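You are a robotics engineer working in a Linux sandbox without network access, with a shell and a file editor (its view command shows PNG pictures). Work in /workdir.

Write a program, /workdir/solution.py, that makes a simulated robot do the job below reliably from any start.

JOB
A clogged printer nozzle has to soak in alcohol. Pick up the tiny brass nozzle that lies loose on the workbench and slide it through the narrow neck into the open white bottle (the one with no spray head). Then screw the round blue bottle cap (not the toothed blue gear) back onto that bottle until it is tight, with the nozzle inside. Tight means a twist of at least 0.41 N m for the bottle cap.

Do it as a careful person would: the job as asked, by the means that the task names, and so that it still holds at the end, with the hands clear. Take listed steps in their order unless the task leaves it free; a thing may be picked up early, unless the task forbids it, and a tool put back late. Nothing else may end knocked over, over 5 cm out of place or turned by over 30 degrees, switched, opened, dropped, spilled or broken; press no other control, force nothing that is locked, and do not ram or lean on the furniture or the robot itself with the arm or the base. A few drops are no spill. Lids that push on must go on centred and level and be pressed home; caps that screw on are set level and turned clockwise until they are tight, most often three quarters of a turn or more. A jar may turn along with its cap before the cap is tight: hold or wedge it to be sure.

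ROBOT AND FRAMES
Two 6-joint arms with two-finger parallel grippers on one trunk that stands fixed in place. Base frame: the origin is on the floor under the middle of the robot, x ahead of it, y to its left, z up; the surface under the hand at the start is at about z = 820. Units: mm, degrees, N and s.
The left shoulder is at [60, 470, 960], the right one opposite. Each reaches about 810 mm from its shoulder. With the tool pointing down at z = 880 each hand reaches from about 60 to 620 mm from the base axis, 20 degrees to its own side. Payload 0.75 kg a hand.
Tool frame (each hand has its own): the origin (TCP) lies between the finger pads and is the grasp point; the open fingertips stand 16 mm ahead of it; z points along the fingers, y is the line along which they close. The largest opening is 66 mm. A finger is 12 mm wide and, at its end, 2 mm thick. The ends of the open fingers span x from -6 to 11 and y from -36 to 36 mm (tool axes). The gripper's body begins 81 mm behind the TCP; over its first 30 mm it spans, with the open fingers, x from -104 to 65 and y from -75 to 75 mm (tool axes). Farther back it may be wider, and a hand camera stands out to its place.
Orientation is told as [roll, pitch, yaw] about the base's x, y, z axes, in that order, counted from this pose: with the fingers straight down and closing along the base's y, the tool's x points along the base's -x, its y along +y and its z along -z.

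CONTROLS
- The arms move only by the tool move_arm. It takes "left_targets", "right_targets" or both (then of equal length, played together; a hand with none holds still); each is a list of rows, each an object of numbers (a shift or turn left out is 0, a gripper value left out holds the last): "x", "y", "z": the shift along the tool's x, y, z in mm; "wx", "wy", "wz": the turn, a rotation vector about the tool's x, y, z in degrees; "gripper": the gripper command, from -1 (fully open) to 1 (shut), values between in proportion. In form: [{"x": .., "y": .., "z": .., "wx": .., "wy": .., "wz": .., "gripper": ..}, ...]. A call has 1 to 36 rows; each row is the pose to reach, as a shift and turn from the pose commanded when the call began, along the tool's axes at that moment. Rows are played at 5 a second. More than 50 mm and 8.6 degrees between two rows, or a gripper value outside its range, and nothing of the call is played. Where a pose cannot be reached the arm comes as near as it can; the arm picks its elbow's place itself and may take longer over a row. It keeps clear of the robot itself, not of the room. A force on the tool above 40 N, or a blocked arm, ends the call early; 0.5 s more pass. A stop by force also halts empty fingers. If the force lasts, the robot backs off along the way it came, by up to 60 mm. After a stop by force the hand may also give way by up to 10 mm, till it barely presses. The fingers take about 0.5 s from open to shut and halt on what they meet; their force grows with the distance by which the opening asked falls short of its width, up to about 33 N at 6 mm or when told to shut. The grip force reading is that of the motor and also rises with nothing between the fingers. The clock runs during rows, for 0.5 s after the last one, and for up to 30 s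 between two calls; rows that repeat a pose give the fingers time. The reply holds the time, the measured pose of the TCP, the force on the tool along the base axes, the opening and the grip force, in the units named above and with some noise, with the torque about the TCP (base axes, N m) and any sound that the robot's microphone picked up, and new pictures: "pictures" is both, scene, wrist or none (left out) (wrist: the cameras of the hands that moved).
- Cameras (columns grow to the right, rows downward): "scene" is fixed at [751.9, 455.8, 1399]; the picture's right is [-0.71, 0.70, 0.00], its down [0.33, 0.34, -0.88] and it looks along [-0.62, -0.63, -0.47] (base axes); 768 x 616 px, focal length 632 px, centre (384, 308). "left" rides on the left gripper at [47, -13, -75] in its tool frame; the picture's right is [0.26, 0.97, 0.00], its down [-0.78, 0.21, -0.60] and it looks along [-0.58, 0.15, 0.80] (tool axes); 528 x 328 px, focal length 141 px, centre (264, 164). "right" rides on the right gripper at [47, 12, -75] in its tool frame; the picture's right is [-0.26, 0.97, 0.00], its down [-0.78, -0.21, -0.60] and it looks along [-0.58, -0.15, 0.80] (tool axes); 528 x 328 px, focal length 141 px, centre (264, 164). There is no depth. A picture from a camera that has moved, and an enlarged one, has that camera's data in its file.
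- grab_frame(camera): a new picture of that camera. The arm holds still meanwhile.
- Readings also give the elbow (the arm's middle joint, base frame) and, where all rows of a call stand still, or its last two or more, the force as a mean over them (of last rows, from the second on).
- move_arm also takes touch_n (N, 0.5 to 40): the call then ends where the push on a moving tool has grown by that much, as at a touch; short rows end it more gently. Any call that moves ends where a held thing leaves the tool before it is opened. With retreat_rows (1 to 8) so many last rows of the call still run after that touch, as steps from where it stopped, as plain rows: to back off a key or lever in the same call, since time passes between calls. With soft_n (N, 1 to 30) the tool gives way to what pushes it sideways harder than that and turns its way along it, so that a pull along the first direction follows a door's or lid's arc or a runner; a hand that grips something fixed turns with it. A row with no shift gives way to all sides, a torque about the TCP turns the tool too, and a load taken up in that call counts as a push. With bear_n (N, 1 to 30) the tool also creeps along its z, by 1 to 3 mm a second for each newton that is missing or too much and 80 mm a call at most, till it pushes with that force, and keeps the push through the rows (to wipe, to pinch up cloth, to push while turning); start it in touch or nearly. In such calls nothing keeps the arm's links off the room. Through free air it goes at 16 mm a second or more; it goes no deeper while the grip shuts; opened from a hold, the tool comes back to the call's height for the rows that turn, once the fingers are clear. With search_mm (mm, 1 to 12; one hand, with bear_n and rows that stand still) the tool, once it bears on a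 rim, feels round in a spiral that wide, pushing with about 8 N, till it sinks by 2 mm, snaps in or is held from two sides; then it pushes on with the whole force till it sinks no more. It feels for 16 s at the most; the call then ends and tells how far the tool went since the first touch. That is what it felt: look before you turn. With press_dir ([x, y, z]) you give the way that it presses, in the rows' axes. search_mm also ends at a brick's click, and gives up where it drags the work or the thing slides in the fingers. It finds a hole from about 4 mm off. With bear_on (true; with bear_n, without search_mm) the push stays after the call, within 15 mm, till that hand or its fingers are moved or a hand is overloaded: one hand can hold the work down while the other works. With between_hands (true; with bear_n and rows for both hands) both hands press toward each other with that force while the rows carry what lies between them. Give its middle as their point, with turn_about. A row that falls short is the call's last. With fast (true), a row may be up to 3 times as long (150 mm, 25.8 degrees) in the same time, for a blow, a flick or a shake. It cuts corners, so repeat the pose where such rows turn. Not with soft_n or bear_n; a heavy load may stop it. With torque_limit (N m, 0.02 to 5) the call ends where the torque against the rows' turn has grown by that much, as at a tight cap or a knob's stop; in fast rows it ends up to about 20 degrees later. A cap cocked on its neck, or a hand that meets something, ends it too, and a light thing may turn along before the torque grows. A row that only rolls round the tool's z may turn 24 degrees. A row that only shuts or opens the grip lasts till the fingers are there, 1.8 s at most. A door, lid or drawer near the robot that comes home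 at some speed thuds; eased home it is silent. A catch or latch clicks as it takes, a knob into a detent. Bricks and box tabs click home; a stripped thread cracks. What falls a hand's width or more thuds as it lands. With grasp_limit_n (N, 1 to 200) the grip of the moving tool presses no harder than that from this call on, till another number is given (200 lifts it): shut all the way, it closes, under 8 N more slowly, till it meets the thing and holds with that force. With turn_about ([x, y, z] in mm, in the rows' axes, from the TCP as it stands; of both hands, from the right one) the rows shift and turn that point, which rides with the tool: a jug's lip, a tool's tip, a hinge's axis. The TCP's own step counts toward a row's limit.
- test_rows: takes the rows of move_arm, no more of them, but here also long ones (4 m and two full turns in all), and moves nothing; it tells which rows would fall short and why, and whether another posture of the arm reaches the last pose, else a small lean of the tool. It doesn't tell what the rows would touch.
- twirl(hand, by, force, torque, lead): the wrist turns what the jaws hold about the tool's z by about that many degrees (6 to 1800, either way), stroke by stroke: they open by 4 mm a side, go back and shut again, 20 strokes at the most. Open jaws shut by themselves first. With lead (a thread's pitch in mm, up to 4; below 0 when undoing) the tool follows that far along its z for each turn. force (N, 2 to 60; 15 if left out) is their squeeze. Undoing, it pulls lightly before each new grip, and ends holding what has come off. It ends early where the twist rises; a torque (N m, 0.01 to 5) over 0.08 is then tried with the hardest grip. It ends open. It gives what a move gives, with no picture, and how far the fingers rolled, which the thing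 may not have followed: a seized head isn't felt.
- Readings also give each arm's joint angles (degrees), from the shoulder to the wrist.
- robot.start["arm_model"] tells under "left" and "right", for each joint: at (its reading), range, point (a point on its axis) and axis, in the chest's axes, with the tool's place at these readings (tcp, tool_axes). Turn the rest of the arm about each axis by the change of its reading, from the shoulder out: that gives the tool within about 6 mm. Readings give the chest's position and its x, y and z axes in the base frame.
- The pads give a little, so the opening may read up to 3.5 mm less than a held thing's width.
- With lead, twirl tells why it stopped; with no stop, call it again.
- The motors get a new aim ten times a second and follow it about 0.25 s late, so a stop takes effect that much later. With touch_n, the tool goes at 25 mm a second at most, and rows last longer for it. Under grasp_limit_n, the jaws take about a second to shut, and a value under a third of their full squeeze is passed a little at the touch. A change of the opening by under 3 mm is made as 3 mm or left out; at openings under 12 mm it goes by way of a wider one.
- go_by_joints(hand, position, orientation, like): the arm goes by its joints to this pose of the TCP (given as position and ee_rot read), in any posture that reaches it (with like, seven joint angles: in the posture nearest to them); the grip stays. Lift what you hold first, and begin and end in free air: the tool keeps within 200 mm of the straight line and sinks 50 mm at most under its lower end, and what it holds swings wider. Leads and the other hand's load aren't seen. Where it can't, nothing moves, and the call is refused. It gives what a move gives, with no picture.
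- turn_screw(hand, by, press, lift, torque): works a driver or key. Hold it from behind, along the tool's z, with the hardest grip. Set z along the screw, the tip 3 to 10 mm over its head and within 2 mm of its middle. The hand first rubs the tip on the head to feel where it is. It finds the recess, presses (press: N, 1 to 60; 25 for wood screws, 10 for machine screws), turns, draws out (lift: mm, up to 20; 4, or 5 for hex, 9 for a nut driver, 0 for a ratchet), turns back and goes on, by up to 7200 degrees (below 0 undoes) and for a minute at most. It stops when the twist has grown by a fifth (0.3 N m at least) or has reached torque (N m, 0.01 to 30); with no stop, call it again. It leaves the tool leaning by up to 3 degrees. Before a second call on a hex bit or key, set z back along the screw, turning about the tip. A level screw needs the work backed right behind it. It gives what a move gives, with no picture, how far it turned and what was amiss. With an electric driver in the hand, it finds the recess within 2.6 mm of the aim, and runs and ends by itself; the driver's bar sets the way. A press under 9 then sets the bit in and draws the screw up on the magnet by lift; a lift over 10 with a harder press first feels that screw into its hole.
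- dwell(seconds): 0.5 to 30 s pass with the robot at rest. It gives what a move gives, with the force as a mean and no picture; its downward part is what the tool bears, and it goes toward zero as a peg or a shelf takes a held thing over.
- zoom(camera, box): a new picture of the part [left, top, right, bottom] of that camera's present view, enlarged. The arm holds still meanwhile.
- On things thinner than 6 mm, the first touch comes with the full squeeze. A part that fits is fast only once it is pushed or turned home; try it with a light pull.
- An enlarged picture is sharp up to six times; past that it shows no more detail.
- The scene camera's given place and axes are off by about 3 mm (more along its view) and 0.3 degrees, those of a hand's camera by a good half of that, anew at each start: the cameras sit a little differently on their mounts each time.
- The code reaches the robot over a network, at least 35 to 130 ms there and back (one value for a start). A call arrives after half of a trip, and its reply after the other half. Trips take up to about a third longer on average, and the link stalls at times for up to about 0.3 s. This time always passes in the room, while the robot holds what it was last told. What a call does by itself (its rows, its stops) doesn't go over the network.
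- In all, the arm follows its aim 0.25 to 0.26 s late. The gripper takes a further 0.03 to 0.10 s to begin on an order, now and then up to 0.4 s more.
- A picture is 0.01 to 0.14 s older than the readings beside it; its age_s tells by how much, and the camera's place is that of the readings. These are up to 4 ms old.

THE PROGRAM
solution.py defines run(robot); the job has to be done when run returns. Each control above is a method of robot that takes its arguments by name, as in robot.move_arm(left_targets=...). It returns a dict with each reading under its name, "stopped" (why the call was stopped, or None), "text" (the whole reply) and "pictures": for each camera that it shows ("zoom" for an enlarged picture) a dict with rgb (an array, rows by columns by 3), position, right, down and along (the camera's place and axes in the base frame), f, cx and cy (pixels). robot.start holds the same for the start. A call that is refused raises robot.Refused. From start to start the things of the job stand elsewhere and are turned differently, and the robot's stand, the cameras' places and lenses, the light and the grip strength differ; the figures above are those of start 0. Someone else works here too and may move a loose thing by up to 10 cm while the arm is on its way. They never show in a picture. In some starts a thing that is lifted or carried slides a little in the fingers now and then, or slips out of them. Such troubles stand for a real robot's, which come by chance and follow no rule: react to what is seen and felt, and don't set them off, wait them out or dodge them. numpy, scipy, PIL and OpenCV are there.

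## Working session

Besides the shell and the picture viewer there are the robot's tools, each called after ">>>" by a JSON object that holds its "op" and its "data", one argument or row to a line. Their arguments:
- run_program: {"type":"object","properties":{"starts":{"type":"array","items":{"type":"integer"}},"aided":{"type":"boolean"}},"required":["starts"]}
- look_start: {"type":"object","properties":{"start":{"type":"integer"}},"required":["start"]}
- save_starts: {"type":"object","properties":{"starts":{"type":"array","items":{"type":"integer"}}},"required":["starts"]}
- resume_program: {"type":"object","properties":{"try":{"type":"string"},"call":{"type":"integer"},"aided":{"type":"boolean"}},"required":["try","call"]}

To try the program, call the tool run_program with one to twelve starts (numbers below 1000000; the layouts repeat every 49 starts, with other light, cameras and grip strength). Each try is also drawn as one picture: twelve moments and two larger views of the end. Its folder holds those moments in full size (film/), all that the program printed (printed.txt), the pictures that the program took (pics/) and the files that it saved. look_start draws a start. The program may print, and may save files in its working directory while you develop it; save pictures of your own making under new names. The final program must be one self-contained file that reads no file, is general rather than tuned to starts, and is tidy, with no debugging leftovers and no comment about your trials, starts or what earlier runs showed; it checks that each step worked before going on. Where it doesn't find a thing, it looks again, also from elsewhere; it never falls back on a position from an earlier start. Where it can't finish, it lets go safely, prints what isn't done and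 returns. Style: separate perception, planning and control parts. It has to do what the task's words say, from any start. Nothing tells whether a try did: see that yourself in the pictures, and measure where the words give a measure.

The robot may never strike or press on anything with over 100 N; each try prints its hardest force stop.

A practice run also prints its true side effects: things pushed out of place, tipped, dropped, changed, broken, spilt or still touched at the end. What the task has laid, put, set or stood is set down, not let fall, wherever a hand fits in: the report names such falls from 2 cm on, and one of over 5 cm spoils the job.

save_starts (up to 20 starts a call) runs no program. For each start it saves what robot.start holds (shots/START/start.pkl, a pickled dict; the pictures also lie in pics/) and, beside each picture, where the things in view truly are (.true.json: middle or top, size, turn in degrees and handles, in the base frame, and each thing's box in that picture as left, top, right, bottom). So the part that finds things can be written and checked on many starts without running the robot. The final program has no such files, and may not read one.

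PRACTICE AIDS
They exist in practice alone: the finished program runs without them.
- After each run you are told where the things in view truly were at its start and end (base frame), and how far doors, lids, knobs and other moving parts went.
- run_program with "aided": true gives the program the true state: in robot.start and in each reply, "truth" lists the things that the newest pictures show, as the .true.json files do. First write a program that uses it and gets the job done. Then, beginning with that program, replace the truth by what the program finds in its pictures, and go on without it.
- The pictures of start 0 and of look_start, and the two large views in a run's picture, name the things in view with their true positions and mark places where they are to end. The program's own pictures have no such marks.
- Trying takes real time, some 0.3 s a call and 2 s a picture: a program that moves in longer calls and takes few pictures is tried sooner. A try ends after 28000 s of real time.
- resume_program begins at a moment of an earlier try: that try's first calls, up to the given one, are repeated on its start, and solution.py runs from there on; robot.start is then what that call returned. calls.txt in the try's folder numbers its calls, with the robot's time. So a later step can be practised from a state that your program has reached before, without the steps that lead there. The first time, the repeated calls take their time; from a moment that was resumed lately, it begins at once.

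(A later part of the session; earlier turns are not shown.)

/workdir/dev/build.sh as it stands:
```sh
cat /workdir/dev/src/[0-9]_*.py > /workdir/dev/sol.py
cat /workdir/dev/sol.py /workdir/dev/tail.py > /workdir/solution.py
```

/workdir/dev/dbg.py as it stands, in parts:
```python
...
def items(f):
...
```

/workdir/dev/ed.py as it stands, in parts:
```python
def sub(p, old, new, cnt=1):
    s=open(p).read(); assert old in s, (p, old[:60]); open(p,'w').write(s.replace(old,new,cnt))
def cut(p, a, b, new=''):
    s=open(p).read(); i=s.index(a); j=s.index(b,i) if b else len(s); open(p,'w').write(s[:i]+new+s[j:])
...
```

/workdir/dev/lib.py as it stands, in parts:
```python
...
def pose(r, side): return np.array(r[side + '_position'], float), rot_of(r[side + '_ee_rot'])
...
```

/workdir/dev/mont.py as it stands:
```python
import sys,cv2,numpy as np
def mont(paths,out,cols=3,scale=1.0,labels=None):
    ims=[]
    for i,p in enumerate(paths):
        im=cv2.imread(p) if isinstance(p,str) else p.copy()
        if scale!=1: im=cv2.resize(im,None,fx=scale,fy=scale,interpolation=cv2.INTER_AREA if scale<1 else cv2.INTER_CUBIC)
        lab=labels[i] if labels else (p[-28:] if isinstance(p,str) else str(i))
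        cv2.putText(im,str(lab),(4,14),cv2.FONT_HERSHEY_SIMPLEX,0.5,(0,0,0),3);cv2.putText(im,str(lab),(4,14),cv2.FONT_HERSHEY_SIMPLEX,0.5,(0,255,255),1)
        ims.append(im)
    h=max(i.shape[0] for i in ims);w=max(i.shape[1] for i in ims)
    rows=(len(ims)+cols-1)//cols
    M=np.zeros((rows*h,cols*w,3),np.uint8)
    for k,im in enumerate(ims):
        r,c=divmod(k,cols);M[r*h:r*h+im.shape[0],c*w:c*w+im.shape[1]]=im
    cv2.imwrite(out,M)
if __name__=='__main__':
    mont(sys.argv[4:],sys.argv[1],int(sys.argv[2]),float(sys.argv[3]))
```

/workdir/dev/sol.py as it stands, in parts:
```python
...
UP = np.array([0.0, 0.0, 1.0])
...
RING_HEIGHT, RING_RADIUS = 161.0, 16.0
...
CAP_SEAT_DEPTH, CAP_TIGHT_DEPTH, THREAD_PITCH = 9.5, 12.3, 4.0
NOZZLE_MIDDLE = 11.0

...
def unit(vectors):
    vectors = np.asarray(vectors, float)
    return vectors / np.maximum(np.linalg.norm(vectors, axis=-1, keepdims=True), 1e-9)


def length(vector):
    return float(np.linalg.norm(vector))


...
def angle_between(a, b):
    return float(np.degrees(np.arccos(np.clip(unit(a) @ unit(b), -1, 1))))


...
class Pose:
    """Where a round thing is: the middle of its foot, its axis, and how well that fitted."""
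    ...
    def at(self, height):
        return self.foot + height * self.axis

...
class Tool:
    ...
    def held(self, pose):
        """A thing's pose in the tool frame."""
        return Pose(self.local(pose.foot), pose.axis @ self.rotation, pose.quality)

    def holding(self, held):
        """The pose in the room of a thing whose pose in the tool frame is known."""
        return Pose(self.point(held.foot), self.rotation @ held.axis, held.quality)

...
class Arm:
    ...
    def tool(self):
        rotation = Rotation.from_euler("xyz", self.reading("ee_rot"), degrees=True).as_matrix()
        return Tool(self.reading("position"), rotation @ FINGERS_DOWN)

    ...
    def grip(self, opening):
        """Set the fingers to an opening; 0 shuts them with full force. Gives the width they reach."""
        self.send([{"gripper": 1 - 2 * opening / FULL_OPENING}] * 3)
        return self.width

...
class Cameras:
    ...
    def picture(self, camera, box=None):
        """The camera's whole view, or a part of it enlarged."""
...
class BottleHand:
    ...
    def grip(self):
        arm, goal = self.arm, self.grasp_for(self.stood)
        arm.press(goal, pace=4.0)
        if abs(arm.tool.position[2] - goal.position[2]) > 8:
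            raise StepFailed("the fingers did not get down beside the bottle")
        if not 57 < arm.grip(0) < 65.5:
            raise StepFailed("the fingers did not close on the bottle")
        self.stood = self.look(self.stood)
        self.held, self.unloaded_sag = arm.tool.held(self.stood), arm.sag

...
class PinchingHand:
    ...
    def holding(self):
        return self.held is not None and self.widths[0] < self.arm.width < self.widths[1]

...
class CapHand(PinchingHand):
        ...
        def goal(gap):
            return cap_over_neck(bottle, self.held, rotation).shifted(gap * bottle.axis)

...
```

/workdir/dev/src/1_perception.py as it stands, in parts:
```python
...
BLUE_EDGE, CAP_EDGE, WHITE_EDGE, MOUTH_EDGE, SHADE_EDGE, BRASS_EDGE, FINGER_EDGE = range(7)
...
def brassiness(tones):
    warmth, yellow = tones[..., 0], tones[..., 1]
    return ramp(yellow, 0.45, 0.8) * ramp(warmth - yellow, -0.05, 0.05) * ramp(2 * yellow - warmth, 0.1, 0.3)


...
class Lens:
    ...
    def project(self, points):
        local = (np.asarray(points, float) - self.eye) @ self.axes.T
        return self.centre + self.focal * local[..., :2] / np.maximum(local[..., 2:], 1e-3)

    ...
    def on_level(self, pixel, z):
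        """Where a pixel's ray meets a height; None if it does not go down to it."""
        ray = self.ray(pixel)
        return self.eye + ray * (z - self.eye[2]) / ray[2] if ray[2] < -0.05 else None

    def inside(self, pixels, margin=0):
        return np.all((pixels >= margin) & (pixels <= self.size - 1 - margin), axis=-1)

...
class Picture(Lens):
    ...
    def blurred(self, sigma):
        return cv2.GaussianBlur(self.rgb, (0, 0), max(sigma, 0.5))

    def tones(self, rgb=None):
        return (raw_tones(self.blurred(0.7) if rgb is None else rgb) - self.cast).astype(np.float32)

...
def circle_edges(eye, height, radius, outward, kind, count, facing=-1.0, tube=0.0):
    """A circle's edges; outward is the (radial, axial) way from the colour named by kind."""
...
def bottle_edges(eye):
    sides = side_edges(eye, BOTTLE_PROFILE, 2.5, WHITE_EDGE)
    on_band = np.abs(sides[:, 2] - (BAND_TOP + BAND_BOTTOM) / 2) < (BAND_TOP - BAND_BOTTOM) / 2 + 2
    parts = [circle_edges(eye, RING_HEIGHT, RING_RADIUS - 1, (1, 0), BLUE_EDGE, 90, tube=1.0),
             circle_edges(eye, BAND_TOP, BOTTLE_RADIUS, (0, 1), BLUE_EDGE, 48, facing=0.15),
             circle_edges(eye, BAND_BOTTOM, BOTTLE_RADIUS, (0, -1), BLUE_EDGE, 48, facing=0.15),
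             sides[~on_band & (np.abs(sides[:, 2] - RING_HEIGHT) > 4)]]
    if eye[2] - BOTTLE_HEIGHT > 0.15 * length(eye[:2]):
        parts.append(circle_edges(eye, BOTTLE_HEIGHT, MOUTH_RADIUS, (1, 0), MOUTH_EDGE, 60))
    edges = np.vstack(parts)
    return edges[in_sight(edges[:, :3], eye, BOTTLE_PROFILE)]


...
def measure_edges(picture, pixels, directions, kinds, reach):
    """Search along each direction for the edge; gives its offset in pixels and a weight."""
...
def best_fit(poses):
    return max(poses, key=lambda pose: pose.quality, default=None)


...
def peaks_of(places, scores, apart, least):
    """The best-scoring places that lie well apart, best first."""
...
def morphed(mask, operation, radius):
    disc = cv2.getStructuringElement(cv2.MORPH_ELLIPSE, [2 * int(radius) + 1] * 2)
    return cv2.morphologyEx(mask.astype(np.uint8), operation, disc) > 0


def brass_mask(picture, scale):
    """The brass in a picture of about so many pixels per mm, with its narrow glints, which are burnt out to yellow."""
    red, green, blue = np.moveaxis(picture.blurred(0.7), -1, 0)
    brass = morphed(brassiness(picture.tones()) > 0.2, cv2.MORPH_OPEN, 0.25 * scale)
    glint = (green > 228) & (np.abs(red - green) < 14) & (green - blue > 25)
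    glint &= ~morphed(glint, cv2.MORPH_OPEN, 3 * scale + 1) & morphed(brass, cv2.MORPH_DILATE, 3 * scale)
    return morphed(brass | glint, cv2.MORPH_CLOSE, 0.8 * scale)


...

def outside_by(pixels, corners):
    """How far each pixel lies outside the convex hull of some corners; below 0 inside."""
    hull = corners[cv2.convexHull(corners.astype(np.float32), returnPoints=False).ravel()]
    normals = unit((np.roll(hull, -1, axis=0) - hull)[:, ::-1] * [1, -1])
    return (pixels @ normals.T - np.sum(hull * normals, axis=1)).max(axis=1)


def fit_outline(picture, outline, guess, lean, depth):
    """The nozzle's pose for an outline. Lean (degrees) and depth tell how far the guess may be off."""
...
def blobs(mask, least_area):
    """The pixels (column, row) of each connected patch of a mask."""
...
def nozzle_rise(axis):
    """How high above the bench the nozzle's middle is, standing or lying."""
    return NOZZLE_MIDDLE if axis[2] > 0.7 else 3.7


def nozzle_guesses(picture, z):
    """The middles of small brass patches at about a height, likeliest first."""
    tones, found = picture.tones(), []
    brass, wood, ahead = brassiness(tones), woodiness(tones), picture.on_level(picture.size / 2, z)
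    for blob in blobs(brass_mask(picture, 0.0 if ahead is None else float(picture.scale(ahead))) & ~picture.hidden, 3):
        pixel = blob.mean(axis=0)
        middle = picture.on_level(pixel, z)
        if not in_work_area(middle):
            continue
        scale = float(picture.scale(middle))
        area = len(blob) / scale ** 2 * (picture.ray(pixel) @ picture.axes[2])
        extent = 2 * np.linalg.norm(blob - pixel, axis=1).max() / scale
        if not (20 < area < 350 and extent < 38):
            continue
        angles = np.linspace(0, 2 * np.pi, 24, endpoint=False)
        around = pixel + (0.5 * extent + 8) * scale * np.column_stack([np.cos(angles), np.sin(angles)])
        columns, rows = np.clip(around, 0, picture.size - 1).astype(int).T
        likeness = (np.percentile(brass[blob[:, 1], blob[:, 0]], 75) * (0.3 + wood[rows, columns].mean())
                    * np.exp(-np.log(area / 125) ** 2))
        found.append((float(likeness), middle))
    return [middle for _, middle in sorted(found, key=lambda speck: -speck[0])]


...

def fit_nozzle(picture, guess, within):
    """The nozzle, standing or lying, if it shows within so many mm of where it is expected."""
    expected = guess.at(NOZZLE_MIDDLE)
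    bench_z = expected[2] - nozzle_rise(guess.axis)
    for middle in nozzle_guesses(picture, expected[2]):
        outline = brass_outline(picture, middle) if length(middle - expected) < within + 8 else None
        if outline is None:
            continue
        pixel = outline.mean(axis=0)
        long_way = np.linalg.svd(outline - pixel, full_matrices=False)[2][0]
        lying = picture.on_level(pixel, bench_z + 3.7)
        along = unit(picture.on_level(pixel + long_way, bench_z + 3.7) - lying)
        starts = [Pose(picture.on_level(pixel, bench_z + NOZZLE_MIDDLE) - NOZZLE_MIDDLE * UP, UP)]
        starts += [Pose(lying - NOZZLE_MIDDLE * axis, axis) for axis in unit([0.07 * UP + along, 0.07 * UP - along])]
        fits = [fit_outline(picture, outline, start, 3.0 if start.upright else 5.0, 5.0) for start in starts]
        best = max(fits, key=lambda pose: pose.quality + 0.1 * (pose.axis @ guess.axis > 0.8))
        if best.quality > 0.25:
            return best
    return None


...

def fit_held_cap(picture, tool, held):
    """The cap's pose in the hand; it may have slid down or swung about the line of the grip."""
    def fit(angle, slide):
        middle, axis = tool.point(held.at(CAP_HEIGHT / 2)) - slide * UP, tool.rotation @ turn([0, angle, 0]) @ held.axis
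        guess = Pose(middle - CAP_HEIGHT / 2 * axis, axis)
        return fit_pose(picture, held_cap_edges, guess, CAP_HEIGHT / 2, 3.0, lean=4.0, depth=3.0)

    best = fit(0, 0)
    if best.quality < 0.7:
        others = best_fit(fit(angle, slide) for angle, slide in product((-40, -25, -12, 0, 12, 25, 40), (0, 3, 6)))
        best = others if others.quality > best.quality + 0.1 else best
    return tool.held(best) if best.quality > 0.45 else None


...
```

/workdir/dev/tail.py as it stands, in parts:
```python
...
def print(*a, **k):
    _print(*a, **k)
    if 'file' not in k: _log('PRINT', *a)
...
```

```bash
cd /workdir/dev && sed -n 330,600p src/4_job.py; cat tail.py; cat ed.py; cat dbg.py
```

```text
            raise StepFailed(f"the {self.name} slipped out of the fingers")
        picture = picture or self.search.cameras.close_up(arm.side, hull_of(arm.tool.holding(self.held), self.profile, 10))
        self.held = self.fit(picture, arm.tool, self.held) or self.held

    def put_down(self):
        """Set the thing down where it was picked up."""
        if self.holding:
            self.arm.travel(self.picked_at.shifted(25 * UP))
            self.arm.press(self.picked_at.shifted(-1 * UP))
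            self.arm.grip(self.opening)
            self.arm.rest()
        self.held = None


class NozzleHand(PinchingHand):
    name, profile, widths, opening = "nozzle", NOZZLE_PROFILE, (3.0, 11.0), NOZZLE_OPENING
    planner, grasp, fit = map(staticmethod, (plan_nozzle_grasp, nozzle_grasp, fit_held_nozzle))

    def __init__(self, arm, search):
        super().__init__(arm, search, search.see_nozzle)

    def slide_into_bottle(self):
        """Lower the nozzle into the mouth, and let go only once it is seen to hang there."""
        arm, search = self.arm, self.search
        plan = plan_drop(drop_postures(arm.kinematics, search.bottle), self.held.axis)
        rotation = chosen(plan, "the hand cannot bring the nozzle over the bottle")

        def goal_for(bottle):
            return nozzle_drop(bottle, self.held, rotation)

        arm.hover(goal_for(search.bottle).shifted(40 * UP))
        search.confirm_bottle()
        arm.descend(goal_for(search.bottle).shifted(40 * UP))
        self.check_hold()
        bottle = home_in(arm, search.see_neck, search.bottle, goal_for, (15, 0), 2.0)
        self.check_hold()
        if length(goal_for(bottle).position - arm.tool.position) > 5:
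            raise StepFailed("the nozzle does not hang in the mouth")
        self.held, thuds = None, arm.link.thuds
        arm.grip(20)
        arm.move(arm.tool.shifted(30 * UP), pace=10.0, tries=1)
        if arm.link.thuds > thuds:
            raise StepFailed("the nozzle fell beside the bottle")


class CapHand(PinchingHand):
    name, profile, widths, opening = "cap", CAP_PROFILE, (26.0, 34.0), CAP_OPENING
    planner, grasp, fit = map(staticmethod, (plan_cap_grasp, cap_grasp, fit_held_cap))

    def __init__(self, arm, search):
        super().__init__(arm, search, search.see_cap)
        self.seated, self.turned = False, 0.0
        self.offset, self.bottle_axis = np.zeros(3), UP

    @property
    def bottle(self):
        """The bottle in this arm's own terms, as far as they were learnt when the cap was set on."""
        return Pose(self.search.bottle.foot + self.offset, self.bottle_axis)

    def see_neck(self, bottle, within):
        """See the held cap and the bottle in one picture. Gives the bottle's pose."""
        arm = self.arm
        points = np.vstack([hull_of(arm.tool.holding(self.held), CAP_PROFILE, 8.0),
                            hull_of(bottle, BOTTLE_PROFILE[BOTTLE_PROFILE[:, 0] >= 120], within + 2)])
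        picture = self.search.cameras.close_up(arm.side, points)
        self.check_hold(picture)
        cap = arm.tool.holding(self.held)
        picture.hide(hull_of(cap, CAP_PROFILE), picture.scale(cap.foot))
        seen = fit_bottle(picture, bottle, within, OPEN_BOTTLE) or fit_bottle(picture, bottle, within + 6, OPEN_BOTTLE)
        if seen is None:
            raise StepFailed("the neck does not show under the cap")
        return seen

    def seat(self):
        """Set the cap level on the neck. Where it lands on the rim instead, lift it and aim anew."""
        arm, bottle = self.arm, self.bottle
        rotation = chosen(plan_seating(arm.kinematics, bottle, self.held), "the hand cannot bring the cap over the neck")

        def goal(gap):
            return cap_over_neck(bottle, self.held, rotation).shifted(gap * bottle.axis)

        def offset():
            return (arm.tool.point(self.held.foot) - bottle.at(BOTTLE_HEIGHT)) @ bottle.frame

        arm.travel(goal(35))
        bottle = self.see_neck(bottle, 25.0)
        for gap in (18, 8):
            arm.move(goal(gap), pace=4.0, tolerance=1.5, tries=2)
            bottle = self.see_neck(bottle, 3.0)
        for _ in range(12):
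            for _ in range(6):
                arm.move(goal(3), pace=3.0, tries=1)
                bottle = self.see_neck(bottle, 3.0)
                if length(offset()[:2]) < 0.6:
                    break
            arm.press(arm.tool.shifted(-(offset()[2] + 7) * bottle.axis), pace=1.5)
            bottle = self.see_neck(bottle, 4.0)
            if offset()[2] < -2.5:
                arm.press(goal(-CAP_SEAT_DEPTH - 5), pace=2.0)
                bottle = self.see_neck(bottle, 4.0)
                if offset()[2] < 2 - CAP_SEAT_DEPTH:
                    self.seated, self.turned, self.search.bottle_models = True, 0.0, CAPPED_BOTTLE
                    self.offset, self.bottle_axis = bottle.foot - self.search.bottle.foot, bottle.axis
                    return
            arm.press(arm.tool.shifted((6 - offset()[2]) * bottle.axis))
            bottle = self.see_neck(bottle, 4.0)
        raise StepFailed("the cap did not go onto the neck")

    @property
    def ready_to_turn(self):
        """Whether the cap sits on the wrist's axis, and the wrist has room to turn."""
        return (self.holding and self.arm.roll_angle < 150 and angle_between(self.held.axis, -UP) < 8
                and length(level(self.held.at(CAP_HEIGHT / 2))) < 3.5)

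    def release(self):
        """Open the fingers around the cap on the bottle, and lift them off."""
        if self.seated and self.held is not None:
            self.held = None
            self.arm.relax()
            self.arm.grip(CAP_OPENING)
            self.arm.press(self.arm.tool.shifted(30 * UP), pace=6.0)

    def grip_on_neck(self, roll):
        """Take hold of the seated cap from straight above, with the wrist wound to an angle, and bear lightly on it."""
        arm, search = self.arm, self.search
        rotation = aim(arm.kinematics.azimuth(search.bottle.foot), 0, roll)

        def goal_for(bottle):
            return cap_grasp(Pose(bottle.at(BOTTLE_HEIGHT - CAP_SEAT_DEPTH), bottle.axis), rotation)

        self.release()
        arm.grip(CAP_OPENING)
        arm.travel(goal_for(self.bottle).shifted(40 * UP))
        home_in(arm, search.see_neck, self.bottle, goal_for, (18, 0), 1.2)
        self.held = Pose(CAP_GRIP + CAP_HEIGHT / 2 * UP, -UP)
        arm.grip(0)
        if not self.holding:
            raise StepFailed("the fingers missed the cap on the bottle")
        arm.press(arm.tool.shifted(-4 * UP))

    def tighten(self):
        """Turn the cap clockwise till its twist, beyond the wrist's own friction, is as aimed or the fingers slip."""
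        arm, running, twists = self.arm, [0.07], []
        while self.turned < 1500:
            if not self.ready_to_turn:
                self.grip_on_neck(-150)
            angle = 5.0 if twists else 20.0
            stopped = arm.roll(angle, THREAD_PITCH * angle / 360, **({} if twists else {"torque_limit": 0.45}))
            self.turned += angle
            twist = arm.twist - np.median(running)
            if twist < 0.12 and not stopped and len(twists) % 4 == 0:
                running, twists = running + [arm.twist], []
                continue
            if twist > 0.25 and self.turned < LEAST_TURN:
                break
            twists.append(twist)
            if twist >= AIMED_TWIST or len(twists) > 5 and max(twists[-4:]) < max(twists[:-4]) + 0.02:
                break
        if not LEAST_TURN <= self.turned < 1500:
            self.take_off()
            raise StepFailed("the cap did not run onto the thread")
        if max(twists) < TIGHT_TWIST:
            raise StepFailed("the cap did not get tight")

    def take_off(self):
        """Undo the cap and lift it, so that it can be set on anew."""
        arm, back = self.arm, min(self.turned, 270) + 25
        if arm.roll_angle - back < -155:
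            self.grip_on_neck(150)
        arm.roll(-back, -THREAD_PITCH * back / 360)
        arm.press(arm.tool.shifted(25 * UP))
        if self.holding:
            self.seated, self.search.bottle_models = False, OPEN_BOTTLE

    def check_seat(self):
        """See that the cap sits level and down on the neck."""
        if not (self.search.see_neck(self.arm.side, self.bottle, 12.0) or self.search.spot_bottle()):
            raise StepFailed("the cap does not show level and down on the neck")


class Job:
    """The steps of the job. Each can be begun again from the state that a failed try has left."""

    def __init__(self, robot):
        link = Link(robot)
        left, right = self.arms = Arm(link, "left"), Arm(link, "right")
        self.search = Search(Cameras(link, self.arms))
        self.nozzle_hands = [NozzleHand(arm, self.search) for arm in self.arms]
        self.bottle_hand, self.cap_hand = BottleHand(left, self.search), CapHand(right, self.search)

    def pick_up(self, hands, find):
        """Take a thing with the hand that gets at it best; the bottle is moved aside if it is in the way."""
        thing = find()
        for _ in range(3):
            beside_bottle = length(level(thing.foot - self.search.bottle.foot)) < 140
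            if beside_bottle and min(hand.plan(thing)[0] for hand in hands) > CROWDED:
                self.cap_hand.arm.rest()
                self.bottle_hand.make_room(thing)
            hand = min(hands, key=lambda hand: hand.plan(thing)[0])
            for arm in self.arms:
                if arm is not hand.arm:
                    arm.rest()
            if hand.approach(thing):
                hand.pick(thing)
                return hand
            thing = find(hand.arm.side)
        raise StepFailed(f"the {hands[0].name} is not where it was seen")

    def put_nozzle_in(self):
        self.search.find_bottle()
        hand = next((hand for hand in self.nozzle_hands if hand.holding), None)
        hand = hand or self.pick_up(self.nozzle_hands, self.search.find_nozzle)
        hand.slide_into_bottle()
        hand.arm.rest()
        if self.search.nozzle_in(self.search.glances()) is not None:
            raise StepFailed("the nozzle is on the bench again")

    def screw_cap_on(self):
        search, bottle_hand, cap_hand = self.search, self.bottle_hand, self.cap_hand
        search.find_bottle()
        if not cap_hand.seated and not cap_hand.holding:
            self.pick_up([cap_hand], search.find_cap)
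        cap_hand.arm.rest()
        plan = plan_capping_place(bottle_hand.arm.kinematics, cap_hand.arm.kinematics, search.bottle, search.clutter())
        place = chosen(plan, "there is no place where both hands can work on the bottle")
        bottle_hand.take()
        bottle_hand.move_to(place)
        if bottle_hand.held is None:
            bottle_hand.grip()
        if not cap_hand.seated:
            cap_hand.seat()
        cap_hand.tighten()
        cap_hand.release()
        cap_hand.check_seat()
        cap_hand.arm.rest()

    def put_things_down(self):
        for hand in (*self.nozzle_hands, self.cap_hand):
            hand.put_down()

    def step_back(self):
        """Leave the bottle standing free, and bring both hands up and away."""
        for action in (self.cap_hand.release, self.cap_hand.arm.rest, self.bottle_hand.leave):
            for _ in range(3):
                try:
                    action()
                    break
                except StepFailed as failure:
                    print(f"While stepping back: {failure}.")

    def persist(self, step, missing):
        """Try a step till it works; else say what is not done."""
        for _ in range(ATTEMPTS):
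            try:
                step()
                return True
            except StepFailed as failure:
                print(f"Setback: {failure}.")
                self.step_back()
        print(f"Not done: {missing}.")
        return False


def run(robot):
    job = Job(robot)
    done = (job.persist(job.put_nozzle_in, "the nozzle is not in the bottle, and the cap is not on")
            and job.persist(job.screw_cap_on, "the cap is not on tight"))
    job.persist(job.bottle_hand.put_back, "the bottle is not back in its place")
    job.persist(job.put_things_down, "a hand still holds something")
    if done:
        print("The nozzle is in the bottle, and the cap is on tight.")


# ---------------- development wrapper (not part of the final file) ----------------
import sys as _sys, pickle as _pickle, os as _os, functools as _ft, traceback as _tb, time as _time
np.set_printoptions(precision=1, suppress=True, linewidth=220)
_LOG = open('log.txt', 'w', buffering=1)
_S = dict(n=0, t=0, calls=0, truth={}, fits=[], depth=0)
def _log(*a): print('[%5.1f c%d]' % (_S['t'], _S['calls']), '  ' * _S['depth'], *a, file=_LOG)
def _fmt(x):
    if isinstance(x, Pose): return 'Pose(%s %s q%.2f)' % (x.foot, (x.axis * 57.3), x.quality)
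    if isinstance(x, Tool): return 'Tool(%s z%s)' % (x.position, x.rotation[:, 2] * 57.3)
    if isinstance(x, Arm): return x.side
    if isinstance(x, (tuple, list)): return '(' + ', '.join(_fmt(y) for y in x[:4]) + ')'
    if isinstance(x, np.ndarray): return str(x) if x.size <= 6 else ('R[z%s x%s]' % (x[:, 2] * 57.3, x[:, 0] * 57.3) if x.shape == (3, 3) else 'arr')
    if isinstance(x, (float, np.floating)): return '%.2f' % x
    if isinstance(x, (str, int, bool)) or x is None: return str(x)
    return '.'
class _Robot:
    def __init__(s, r): s._r = r; s.start = r.start; s.Refused = r.Refused
    def __getattr__(s, name):
        def call(**kw):
            r = getattr(s._r, name)(**kw); _S['calls'] += 1; _S['t'] = r.get('t', _S['t'])
            for t in r.get('truth') or []:
                if t['name'] in ('alcohol bottle', 'bottle cap', 'brass nozzle'):
                    now = (t['centre'], t.get('tilt'), t.get('yaw'))
                    if name in ('zoom', 'grab_frame') and _S['truth'].get(t['name']) != now: _S['truth'][t['name']] = now; _log('   TRUE', t['name'], *now)
            for l in r.get('text', '').split('\n'):
                if l.startswith(('heard', 'stopped', 'the right tool', 'the left tool')) or 'short' in l: _log('   TEXT', l[:200])
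            return r
        return call
def _wrap(owner, name, enter=False, extra=None):
    f = getattr(owner, name) if not isinstance(owner, dict) else owner[name]
    @_ft.wraps(f)
    def g(*a, **k):
        if enter: _log('>', name, *[_fmt(x) for x in a if _fmt(x) != '.']); _S['depth'] += 1
        try: r = f(*a, **k)
        except StepFailed as e:
            if enter: _log('!!', name, e)
            raise
        finally:
            if enter: _S['depth'] -= 1
        if extra: extra(a, k, r)
        elif not enter or r is not None: _log('=', name, _fmt(r))
        return r
    if isinstance(owner, dict): owner[name] = g
    else: setattr(owner, name, g)
def _keep(name):
    def extra(a, k, r):
        p = a[0]; _S['n'] += 1
        d = dict(p.__dict__); d['rgb'] = cv2.imencode('.png', p.rgb.astype(np.uint8))[1]; d['hidden'] = np.packbits(p.hidden)
        conv = lambda x: ('Pose', x.foot, x.axis, x.quality) if isinstance(x, Pose) else ('Tool', x.position, x.rotation) if isinstance(x, Tool) else 'OPEN_BOTTLE' if x is OPEN_BOTTLE else 'CAPPED_BOTTLE' if x is CAPPED_BOTTLE else x
        _S['fits'].append((name, d, [conv(x) for x in a[1:]], k, conv(r)))
        _log('=', name, '#%d' % (_S['n'] - 1), 'scene' if p.size[0] > 600 else 'hand', _fmt(r),
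             *(['moved', r.at(r.axis[2] > 0.7 and name == 'fit_bottle' and 170 or 8) - a[1].at(name == 'fit_bottle' and 170 or 8)] if isinstance(r, Pose) and isinstance(a[1], Pose) else []))
    return extra
for _n in ('fit_bottle', 'fit_cap', 'fit_nozzle', 'camera_offset', 'fit_held_nozzle', 'fit_held_cap'): _wrap(globals(), _n, extra=_keep(_n))
NozzleHand.fit = staticmethod(fit_held_nozzle); CapHand.fit = staticmethod(fit_held_cap)
for _n in ('plan_nozzle_grasp', 'plan_cap_grasp', 'plan_seating', 'plan_capping_place', 'plan_place_aside'): _wrap(globals(), _n)
for _c, _ns in ((Job, 'pick_up put_nozzle_in screw_cap_on step_back'), (BottleHand, 'take grip carry set_down leave make_room put_back'),
                (PinchingHand, 'approach pick put_down'), (NozzleHand, 'slide_into_bottle'), (CapHand, 'seat release grip_on_neck tighten take_off check_seat'),
                (Search, 'find_bottle confirm_bottle find_cap find_nozzle')):
    for _n in _ns.split(): _wrap(_c, _n, enter=True)
_wrap(PinchingHand, 'plan')
def _clut(a, k, r):
    im = np.full((800, 500), 255, np.uint8)
    for q in r: cv2.rectangle(im, (int(q[0] - 153), int(397 - q[1])), (int(q[0] - 147), int(403 - q[1])), 0, -1)
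    cv2.circle(im, (int(a[2].foot[0] - 150), int(400 - a[2].foot[1])), 33, 128, 2); cv2.imwrite('clutter%d.png' % _S['calls'], im)
_wrap(globals(), 'cluttered_points', extra=_clut)
def _moved(a, k, r):
    sh, ro = a[0].tool.step_to(a[1]); _log('  move', a[0].side[0], 'to', a[1].position, 'err', a[0].tool.position - a[1].position, 'rot %.1f' % length(ro), 'w', a[0].width, 'q', a[0].joints.round())
_wrap(Arm, 'move', extra=_moved)
_wrap(Arm, 'grip', extra=lambda a, k, r: _log('  grip', a[0].side[0], a[1], '->', r, 'force', a[0].reading('grip_force')))
_wrap(Arm, 'press', extra=_moved)
_see = CapHand.see_neck
def _see2(self, *a):
    b = _see(self, *a); c = self.arm.tool.holding(self.held)
    _log('  CAP-NECK', (c.foot - b.at(178)) @ b.frame, 'tilt', turn_of(swing(b.axis, c.axis))[:2]); return b
CapHand.see_neck = _see2
_wrap(BottleHand, 'slid', extra=lambda a, k, r: _log('  slid', r, _fmt(a[0].held)))
_wrap(Arm, 'roll', extra=lambda a, k, r: _log('  roll', a[1], 'at %.0f' % a[0].roll_angle, 'twist %.2f' % a[0].twist, _fmt(a[0].tool), 'w', a[0].width, 'LM', a[0].link.readings['left_moment'][2], r or ''))
_run = run
_print = print
def print(*a, **k):
    _print(*a, **k)
    if 'file' not in k: _log('PRINT', *a)
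def run(robot):
    t0 = _time.process_time(); _S['aided'] = 'truth' in robot.start
    try: _run(_Robot(robot))
    except Exception: _log(_tb.format_exc()); print(_tb.format_exc()[-600:])
    _pickle.dump(_S['fits'], open('fits.pkl', 'wb')); _log('cpu', _time.process_time() - t0)
def sub(p, old, new, cnt=1):
    s=open(p).read(); assert old in s, (p, old[:60]); open(p,'w').write(s.replace(old,new,cnt))
def cut(p, a, b, new=''):
    s=open(p).read(); i=s.index(a); j=s.index(b,i) if b else len(s); open(p,'w').write(s[:i]+new+s[j:])
H,P,L,C,J=['/workdir/dev/src/%s.py'%n for n in ('0_head','1_perception','2_planning','3_control','4_job')]
import sys; sys.path.insert(0,'/workdir/dev')
import numpy as np, cv2, pickle, json, glob
import sol
from sol import *
from mont import mont
np.set_printoptions(precision=2,suppress=True,linewidth=200)
def start(i):
    s=pickle.load(open(f'/workdir/shots/{i}/start.pkl','rb')); T={}
    for c in ['scene','left','right']:
        for t in json.load(open(f'/workdir/shots/{i}/pics/000_{c}.true.json'))['things']: T.setdefault(t['name'],t)
    return s,T
def loadpic(path):
    p=json.load(open(path[:-4]+'.json')); p['rgb']=cv2.imread(path)[:,:,::-1].copy(); return p
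def rundir(n):
    n=str(n)
    if '_' in n: a,b=n.split('_'); return '/workdir/runs/%03d_start%s'%(int(a),b)
    return glob.glob('/workdir/runs/%03d_*'%int(n))[0]
def unconv(x):
    if isinstance(x,tuple) and x and x[0]=='Pose': return Pose(*x[1:])
    if isinstance(x,tuple) and x and x[0]=='Tool': return Tool(*x[1:])
    if isinstance(x,str) and x=='capped_bottle_edges': return CAPPED_BOTTLE
    if isinstance(x,str) and x=='bottle_edges': return OPEN_BOTTLE
    if isinstance(x,str) and hasattr(sol,x): return getattr(sol,x)
    return x
def fits(n):
    out=[]
    for name,d,a,k,r in pickle.load(open(rundir(n)+'/fits.pkl','rb')):
        p=Picture.__new__(Picture); p.__dict__.update(d)
        p.rgb=cv2.imdecode(d['rgb'],1).astype(np.float32); p.hidden=np.unpackbits(d['hidden'])[:p.rgb.shape[0]*p.rgb.shape[1]].reshape(p.rgb.shape[:2])>0
        out.append((name,p,[unconv(x) for x in a],k,unconv(r)))
    return out
def overlay(pic, items, size=520, box=None, whole=False, dots=True):
    allp=[]
    for m,pose in items:
        points,normals,kinds=placed_edges(pic.eye,m,pose); sh=pic.shows(pic.project(points),3)
        allp.append((points[sh],normals[sh],kinds[sh],pic.project(points[sh])))
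    P=np.vstack([a[3] for a in allp]) if allp else np.zeros((0,2))
    if box is None:
        if len(P)==0 or whole: P=np.array([[0,0],pic.size-1.]); f=0.5
        else: f=0.62
        lo,hi=P.min(0),P.max(0); c=(lo+hi)/2; h=max((hi-lo).max()*f,12)
    else: c,h=np.array(box[:2]),box[2]
    k=size/(2*h)
    M=np.array([[k,0,size/2-k*c[0]],[0,k,size/2-k*c[1]]])
    rgb=pic.rgb.copy(); edge=pic.hidden^ndimage.binary_erosion(pic.hidden,border_value=1); rgb[edge]=(255,0,255)
    im=cv2.warpAffine(np.ascontiguousarray(rgb[:,:,::-1]).astype(np.uint8),M,(size,size),flags=cv2.INTER_CUBIC)
    for (m,pose),(points,normals,kinds,pixels) in zip(items,allp):
        if len(points)==0 or not dots: continue
        fin=max(2.0,0.6*float(pic.scale(pose.foot)))
        f,w=measure_edges(pic,pixels,across_picture(pic,points,normals)[0],kinds,fin)
        for p,a,b in zip(pixels,f,w):
            u=M@np.r_[p,1]
            col=(0,255,0) if b>0.3 and abs(a)<0.55*fin else ((0,200,255) if b>0.3 else (0,0,255))
            cv2.circle(im,(int(u[0]*8),int(u[1]*8)),10,col,-1,cv2.LINE_AA,3)
    return im
def nz_edges(eye):
    p=np.vstack(NOZZLE_PARTS); return edges_of(p,p*[1,1,0],BRASS_EDGE)
def items(f):
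    name,p,a,k,r=f
    if name=='camera_offset': return []
    if name=='fit_bottle': return [(a[2][0] if isinstance(a[2],tuple) else a[2],r if r is not None else a[0])]
    if name=='fit_cap': return [(cap_edges,r if r is not None else a[0])]
    if name=='fit_nozzle': return [(nz_edges,r if r is not None else a[0])]
    if name.startswith('fit_held_'): return [(nz_edges if 'nozzle' in name else held_cap_edges,a[0].holding(r if r is not None else a[1]))]
    if name=='cap_depth': return [(held_cap_edges,Pose(a[0].at(178-(r if r is not None else 12)),a[0].axis))]
    return []
def show(F,idx,size=420,cols=3,whole=False,out='/workdir/dev/m1.png',dots=True):
    ims=[overlay(F[i][1],items(F[i]),size,whole=whole or F[i][4] is None,dots=dots) for i in idx]
    mont(ims,out,cols,labels=['%d %s %s'%(i,F[i][0],'NONE' if F[i][4] is None else '') for i in idx])
if __name__=='__main__':
    o=sys.argv[4] if len(sys.argv)>4 else ''
    show(fits(sys.argv[1]),[int(x) for x in sys.argv[2].split(',')],int(sys.argv[3]) if len(sys.argv)>3 else 420,whole='w' in o,dots='n' not in o)
```

```bash
cd /workdir/dev && cat > e1.py <<'EOF'
from ed import *
sub(J,"if abs(arm.tool.position[2] - goal.position[2]) > 8:","if arm.tool.position[2] > goal.position[2] + 8:")
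sub(P,"""    parts = [circle_edges(eye, RING_HEIGHT, RING_RADIUS - 1, (1, 0), BLUE_EDGE, 90, tube=1.0),
""","""    ring_count = 90 if eye[2] > RING_HEIGHT else 30
    parts = [circle_edges(eye, RING_HEIGHT, RING_RADIUS - 1, (1, 0), BLUE_EDGE, ring_count, tube=1.0),
""")
cut(P,"def brass_mask(","def outside_by(",'''def brass_masks(picture, scale):
    """The brass in a picture of about so many pixels per mm: with what may be its burnt-out glints, and without."""
    red, green, blue = np.moveaxis(picture.blurred(0.7), -1, 0)
    brass = morphed(brassiness(picture.tones()) > 0.2, cv2.MORPH_OPEN, 0.25 * scale)
    glint = (green > 228) & (np.abs(red - green) < 14) & (green - blue > 25)
    glint &= ~morphed(glint, cv2.MORPH_OPEN, 3 * scale + 1) & morphed(brass, cv2.MORPH_DILATE, 3 * scale)
    masks = [brass | glint, brass] if (glint & ~brass).any() else [brass]
    return [morphed(mask, cv2.MORPH_CLOSE, 0.8 * scale) for mask in masks]


def outline_of(picture, blob, scale):
    """Points along the border of a brass patch, each set on the sharpest edge near by."""
    patch = np.zeros(picture.hidden.shape, bool)
    patch[blob[:, 1], blob[:, 0]] = True
    smooth = cv2.GaussianBlur(ndimage.binary_fill_holes(patch).astype(np.float32), (0, 0), max(0.15 * scale, 0.6))
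    border = max(cv2.findContours((smooth > 0.5).astype(np.uint8), cv2.RETR_EXTERNAL, cv2.CHAIN_APPROX_NONE)[0], key=len)
    border = border[::len(border) // 100 + 1, 0]
    outward = -unit(np.stack(np.gradient(smooth)[::-1], -1)[border[:, 1], border[:, 0]])
    found, weights = measure_edges(picture, border + 0.5 * outward, outward, np.full(len(border), BRASS_EDGE), 2.5)
    return border + outward * (0.5 + found * (weights > 0.3))[:, None]


def brass_outlines(picture, middle):
    """The outlines that the brass patch at a place may have."""
    scale = float(picture.scale(middle))
    distances = np.linalg.norm(np.indices(picture.size).T - picture.project(middle), axis=-1) / scale
    for mask in brass_masks(picture, scale):
        blob = max(blobs(mask & (distances < 22), 20 * scale ** 2), default=None,
                   key=lambda blob: (distances[blob[:, 1], blob[:, 0]] < 7).sum())
        if blob is not None and picture.inside(blob, 1).all():
            yield outline_of(picture, blob, scale)


''')
sub(P,"""    for blob in blobs(brass_mask(picture, 0.0 if ahead is None else float(picture.scale(ahead))) & ~picture.hidden, 3):
""","""    masks = brass_masks(picture, 0.0 if ahead is None else float(picture.scale(ahead)))
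    for blob in (blob for mask in masks for blob in blobs(mask & ~picture.hidden, 3)):
""")
sub(P,"""        found.append((float(likeness), middle))
    return [middle for _, middle in sorted(found, key=lambda speck: -speck[0])]
""","""        found.append([*middle, likeness])
    found = np.reshape(found, (-1, 4))
    return list(peaks_of(found[:, :3], found[:, 3], 12, 0.0))
""")
cut(P,"def fit_nozzle(","def fit_held_cap(",'''def resting_nozzles(picture, outline, bench_z):
    """The poses in which a nozzle on the bench may give an outline: standing, or lying either way round."""
    pixel = outline.mean(axis=0)
    long_way = np.linalg.svd(outline - pixel, full_matrices=False)[2][0]
    standing, lying = (picture.on_level(pixel, bench_z + rise) for rise in (NOZZLE_MIDDLE, NOZZLE_LYING))
    along = unit(picture.on_level(pixel + long_way, bench_z + NOZZLE_LYING) - lying)
    yield fit_outline(picture, outline, Pose(standing - NOZZLE_MIDDLE * UP, UP), 3.0, 5.0)
    for axis in unit([0.07 * UP + along, 0.07 * UP - along]):
        yield fit_outline(picture, outline, Pose(lying - NOZZLE_MIDDLE * axis, axis), 5.0, 5.0)


def fit_nozzle(picture, guess, within):
    """The nozzle, standing or lying, if it shows within so many mm of where it is expected."""
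    expected = guess.at(NOZZLE_MIDDLE)
    bench_z = expected[2] - nozzle_rise(guess.axis)
    for middle in nozzle_guesses(picture, expected[2]):
        outlines = brass_outlines(picture, middle) if length(middle - expected) < within + 8 else []
        fits = [fit for outline in outlines for fit in resting_nozzles(picture, outline, bench_z) if fit.quality > 0.25]
        if fits:
            return max(fits, key=lambda pose: pose.quality + 0.1 * (pose.axis @ guess.axis > 0.8))
    return None


def fit_held_nozzle(picture, tool, held):
    """The nozzle's pose in the hand; it may have slid or swung about the line of the grip."""
    guess = tool.holding(held)
    outlines = brass_outlines(picture, guess.at(NOZZLE_MIDDLE))
    fit = best_fit(fit_outline(picture, outline, guess, 6.0, 1.0) for outline in outlines)
    return tool.held(fit) if fit and fit.quality > 0.25 else None


''')
sub(P,"return NOZZLE_MIDDLE if axis[2] > 0.7 else 3.7","return NOZZLE_MIDDLE if axis[2] > 0.7 else NOZZLE_LYING")
sub(H,"NOZZLE_MIDDLE = 11.0","NOZZLE_MIDDLE, NOZZLE_LYING = 11.0, 3.7")
EOF
cp -r src src_bak_026 && python e1.py && ./build.sh && cat > refit.py <<'EOF'
import sys, time
from dbg import *
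names=sys.argv[1].split(',')
runs=[d for d in sorted(glob.glob('/workdir/runs/*')) if int(d.split('/')[-1][:3])>=int(sys.argv[2])]
stats={}
for d in runs:
    tag='%d_%s'%(int(d.split('/')[-1][:3]),d.split('start')[-1])
    try: F=fits(tag)
    except Exception as e: continue
    for i,(name,p,a,k,r) in enumerate(F):
        if name not in names: continue
        t0=time.time(); n=getattr(sol,name)(p,*a,**k); dt=time.time()-t0
        s=stats.setdefault(name,[]); 
        if (n is None)!=(r is None): print(tag,i,name,'old',r and round(r.quality,2),'new',n and round(n.quality,2))
        elif n is not None:
            h=170 if name=='fit_bottle' else 11
            dd=length(n.at(h)-r.at(h)); an=angle_between(n.axis,r.axis)
            s.append((dd,an,r.quality,n.quality,dt))
            if dd>1.0 or an>6: print(tag,i,name,'moved %.1f ang %.1f q %.2f->%.2f'%(dd,an,r.quality,n.quality),'scene' if p.size[0]>600 else 'hand')
for n,s in stats.items():
    s=np.array(s); print(n,len(s),'median',np.median(s,0),'min',s.min(0),'max',s.max(0))
EOF
python refit.py fit_nozzle,fit_held_nozzle 25
```

```text
26_28 29 fit_held_nozzle old None new 0.84
fit_nozzle 131 median [0.   0.   0.85 0.85 0.34] min [0.   0.   0.64 0.64 0.17] max [0.   0.   0.93 0.93 1.15]
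fit_held_nozzle 45 median [0.   0.   0.65 0.65 0.11] min [0.   0.   0.46 0.46 0.06] max [0.   0.   0.87 0.87 0.25]
```

```bash
cd /workdir/dev && timeout 550 python refit.py fit_bottle 26 | tail -40
```

```text
26_33 36 fit_bottle moved 1.5 ang 1.3 q 0.68->0.78 hand
26_34 23 fit_bottle moved 1.9 ang 2.2 q 0.77->0.83 hand
26_34 46 fit_bottle moved 1.2 ang 0.5 q 0.81->0.81 hand
26_34 66 fit_bottle moved 1.8 ang 2.0 q 0.74->0.77 hand
fit_bottle 462 median [0.03 0.02 0.82 0.84 0.3 ] min [0.   0.   0.6  0.63 0.04] max [1.88 2.24 0.97 0.98 1.45]
```

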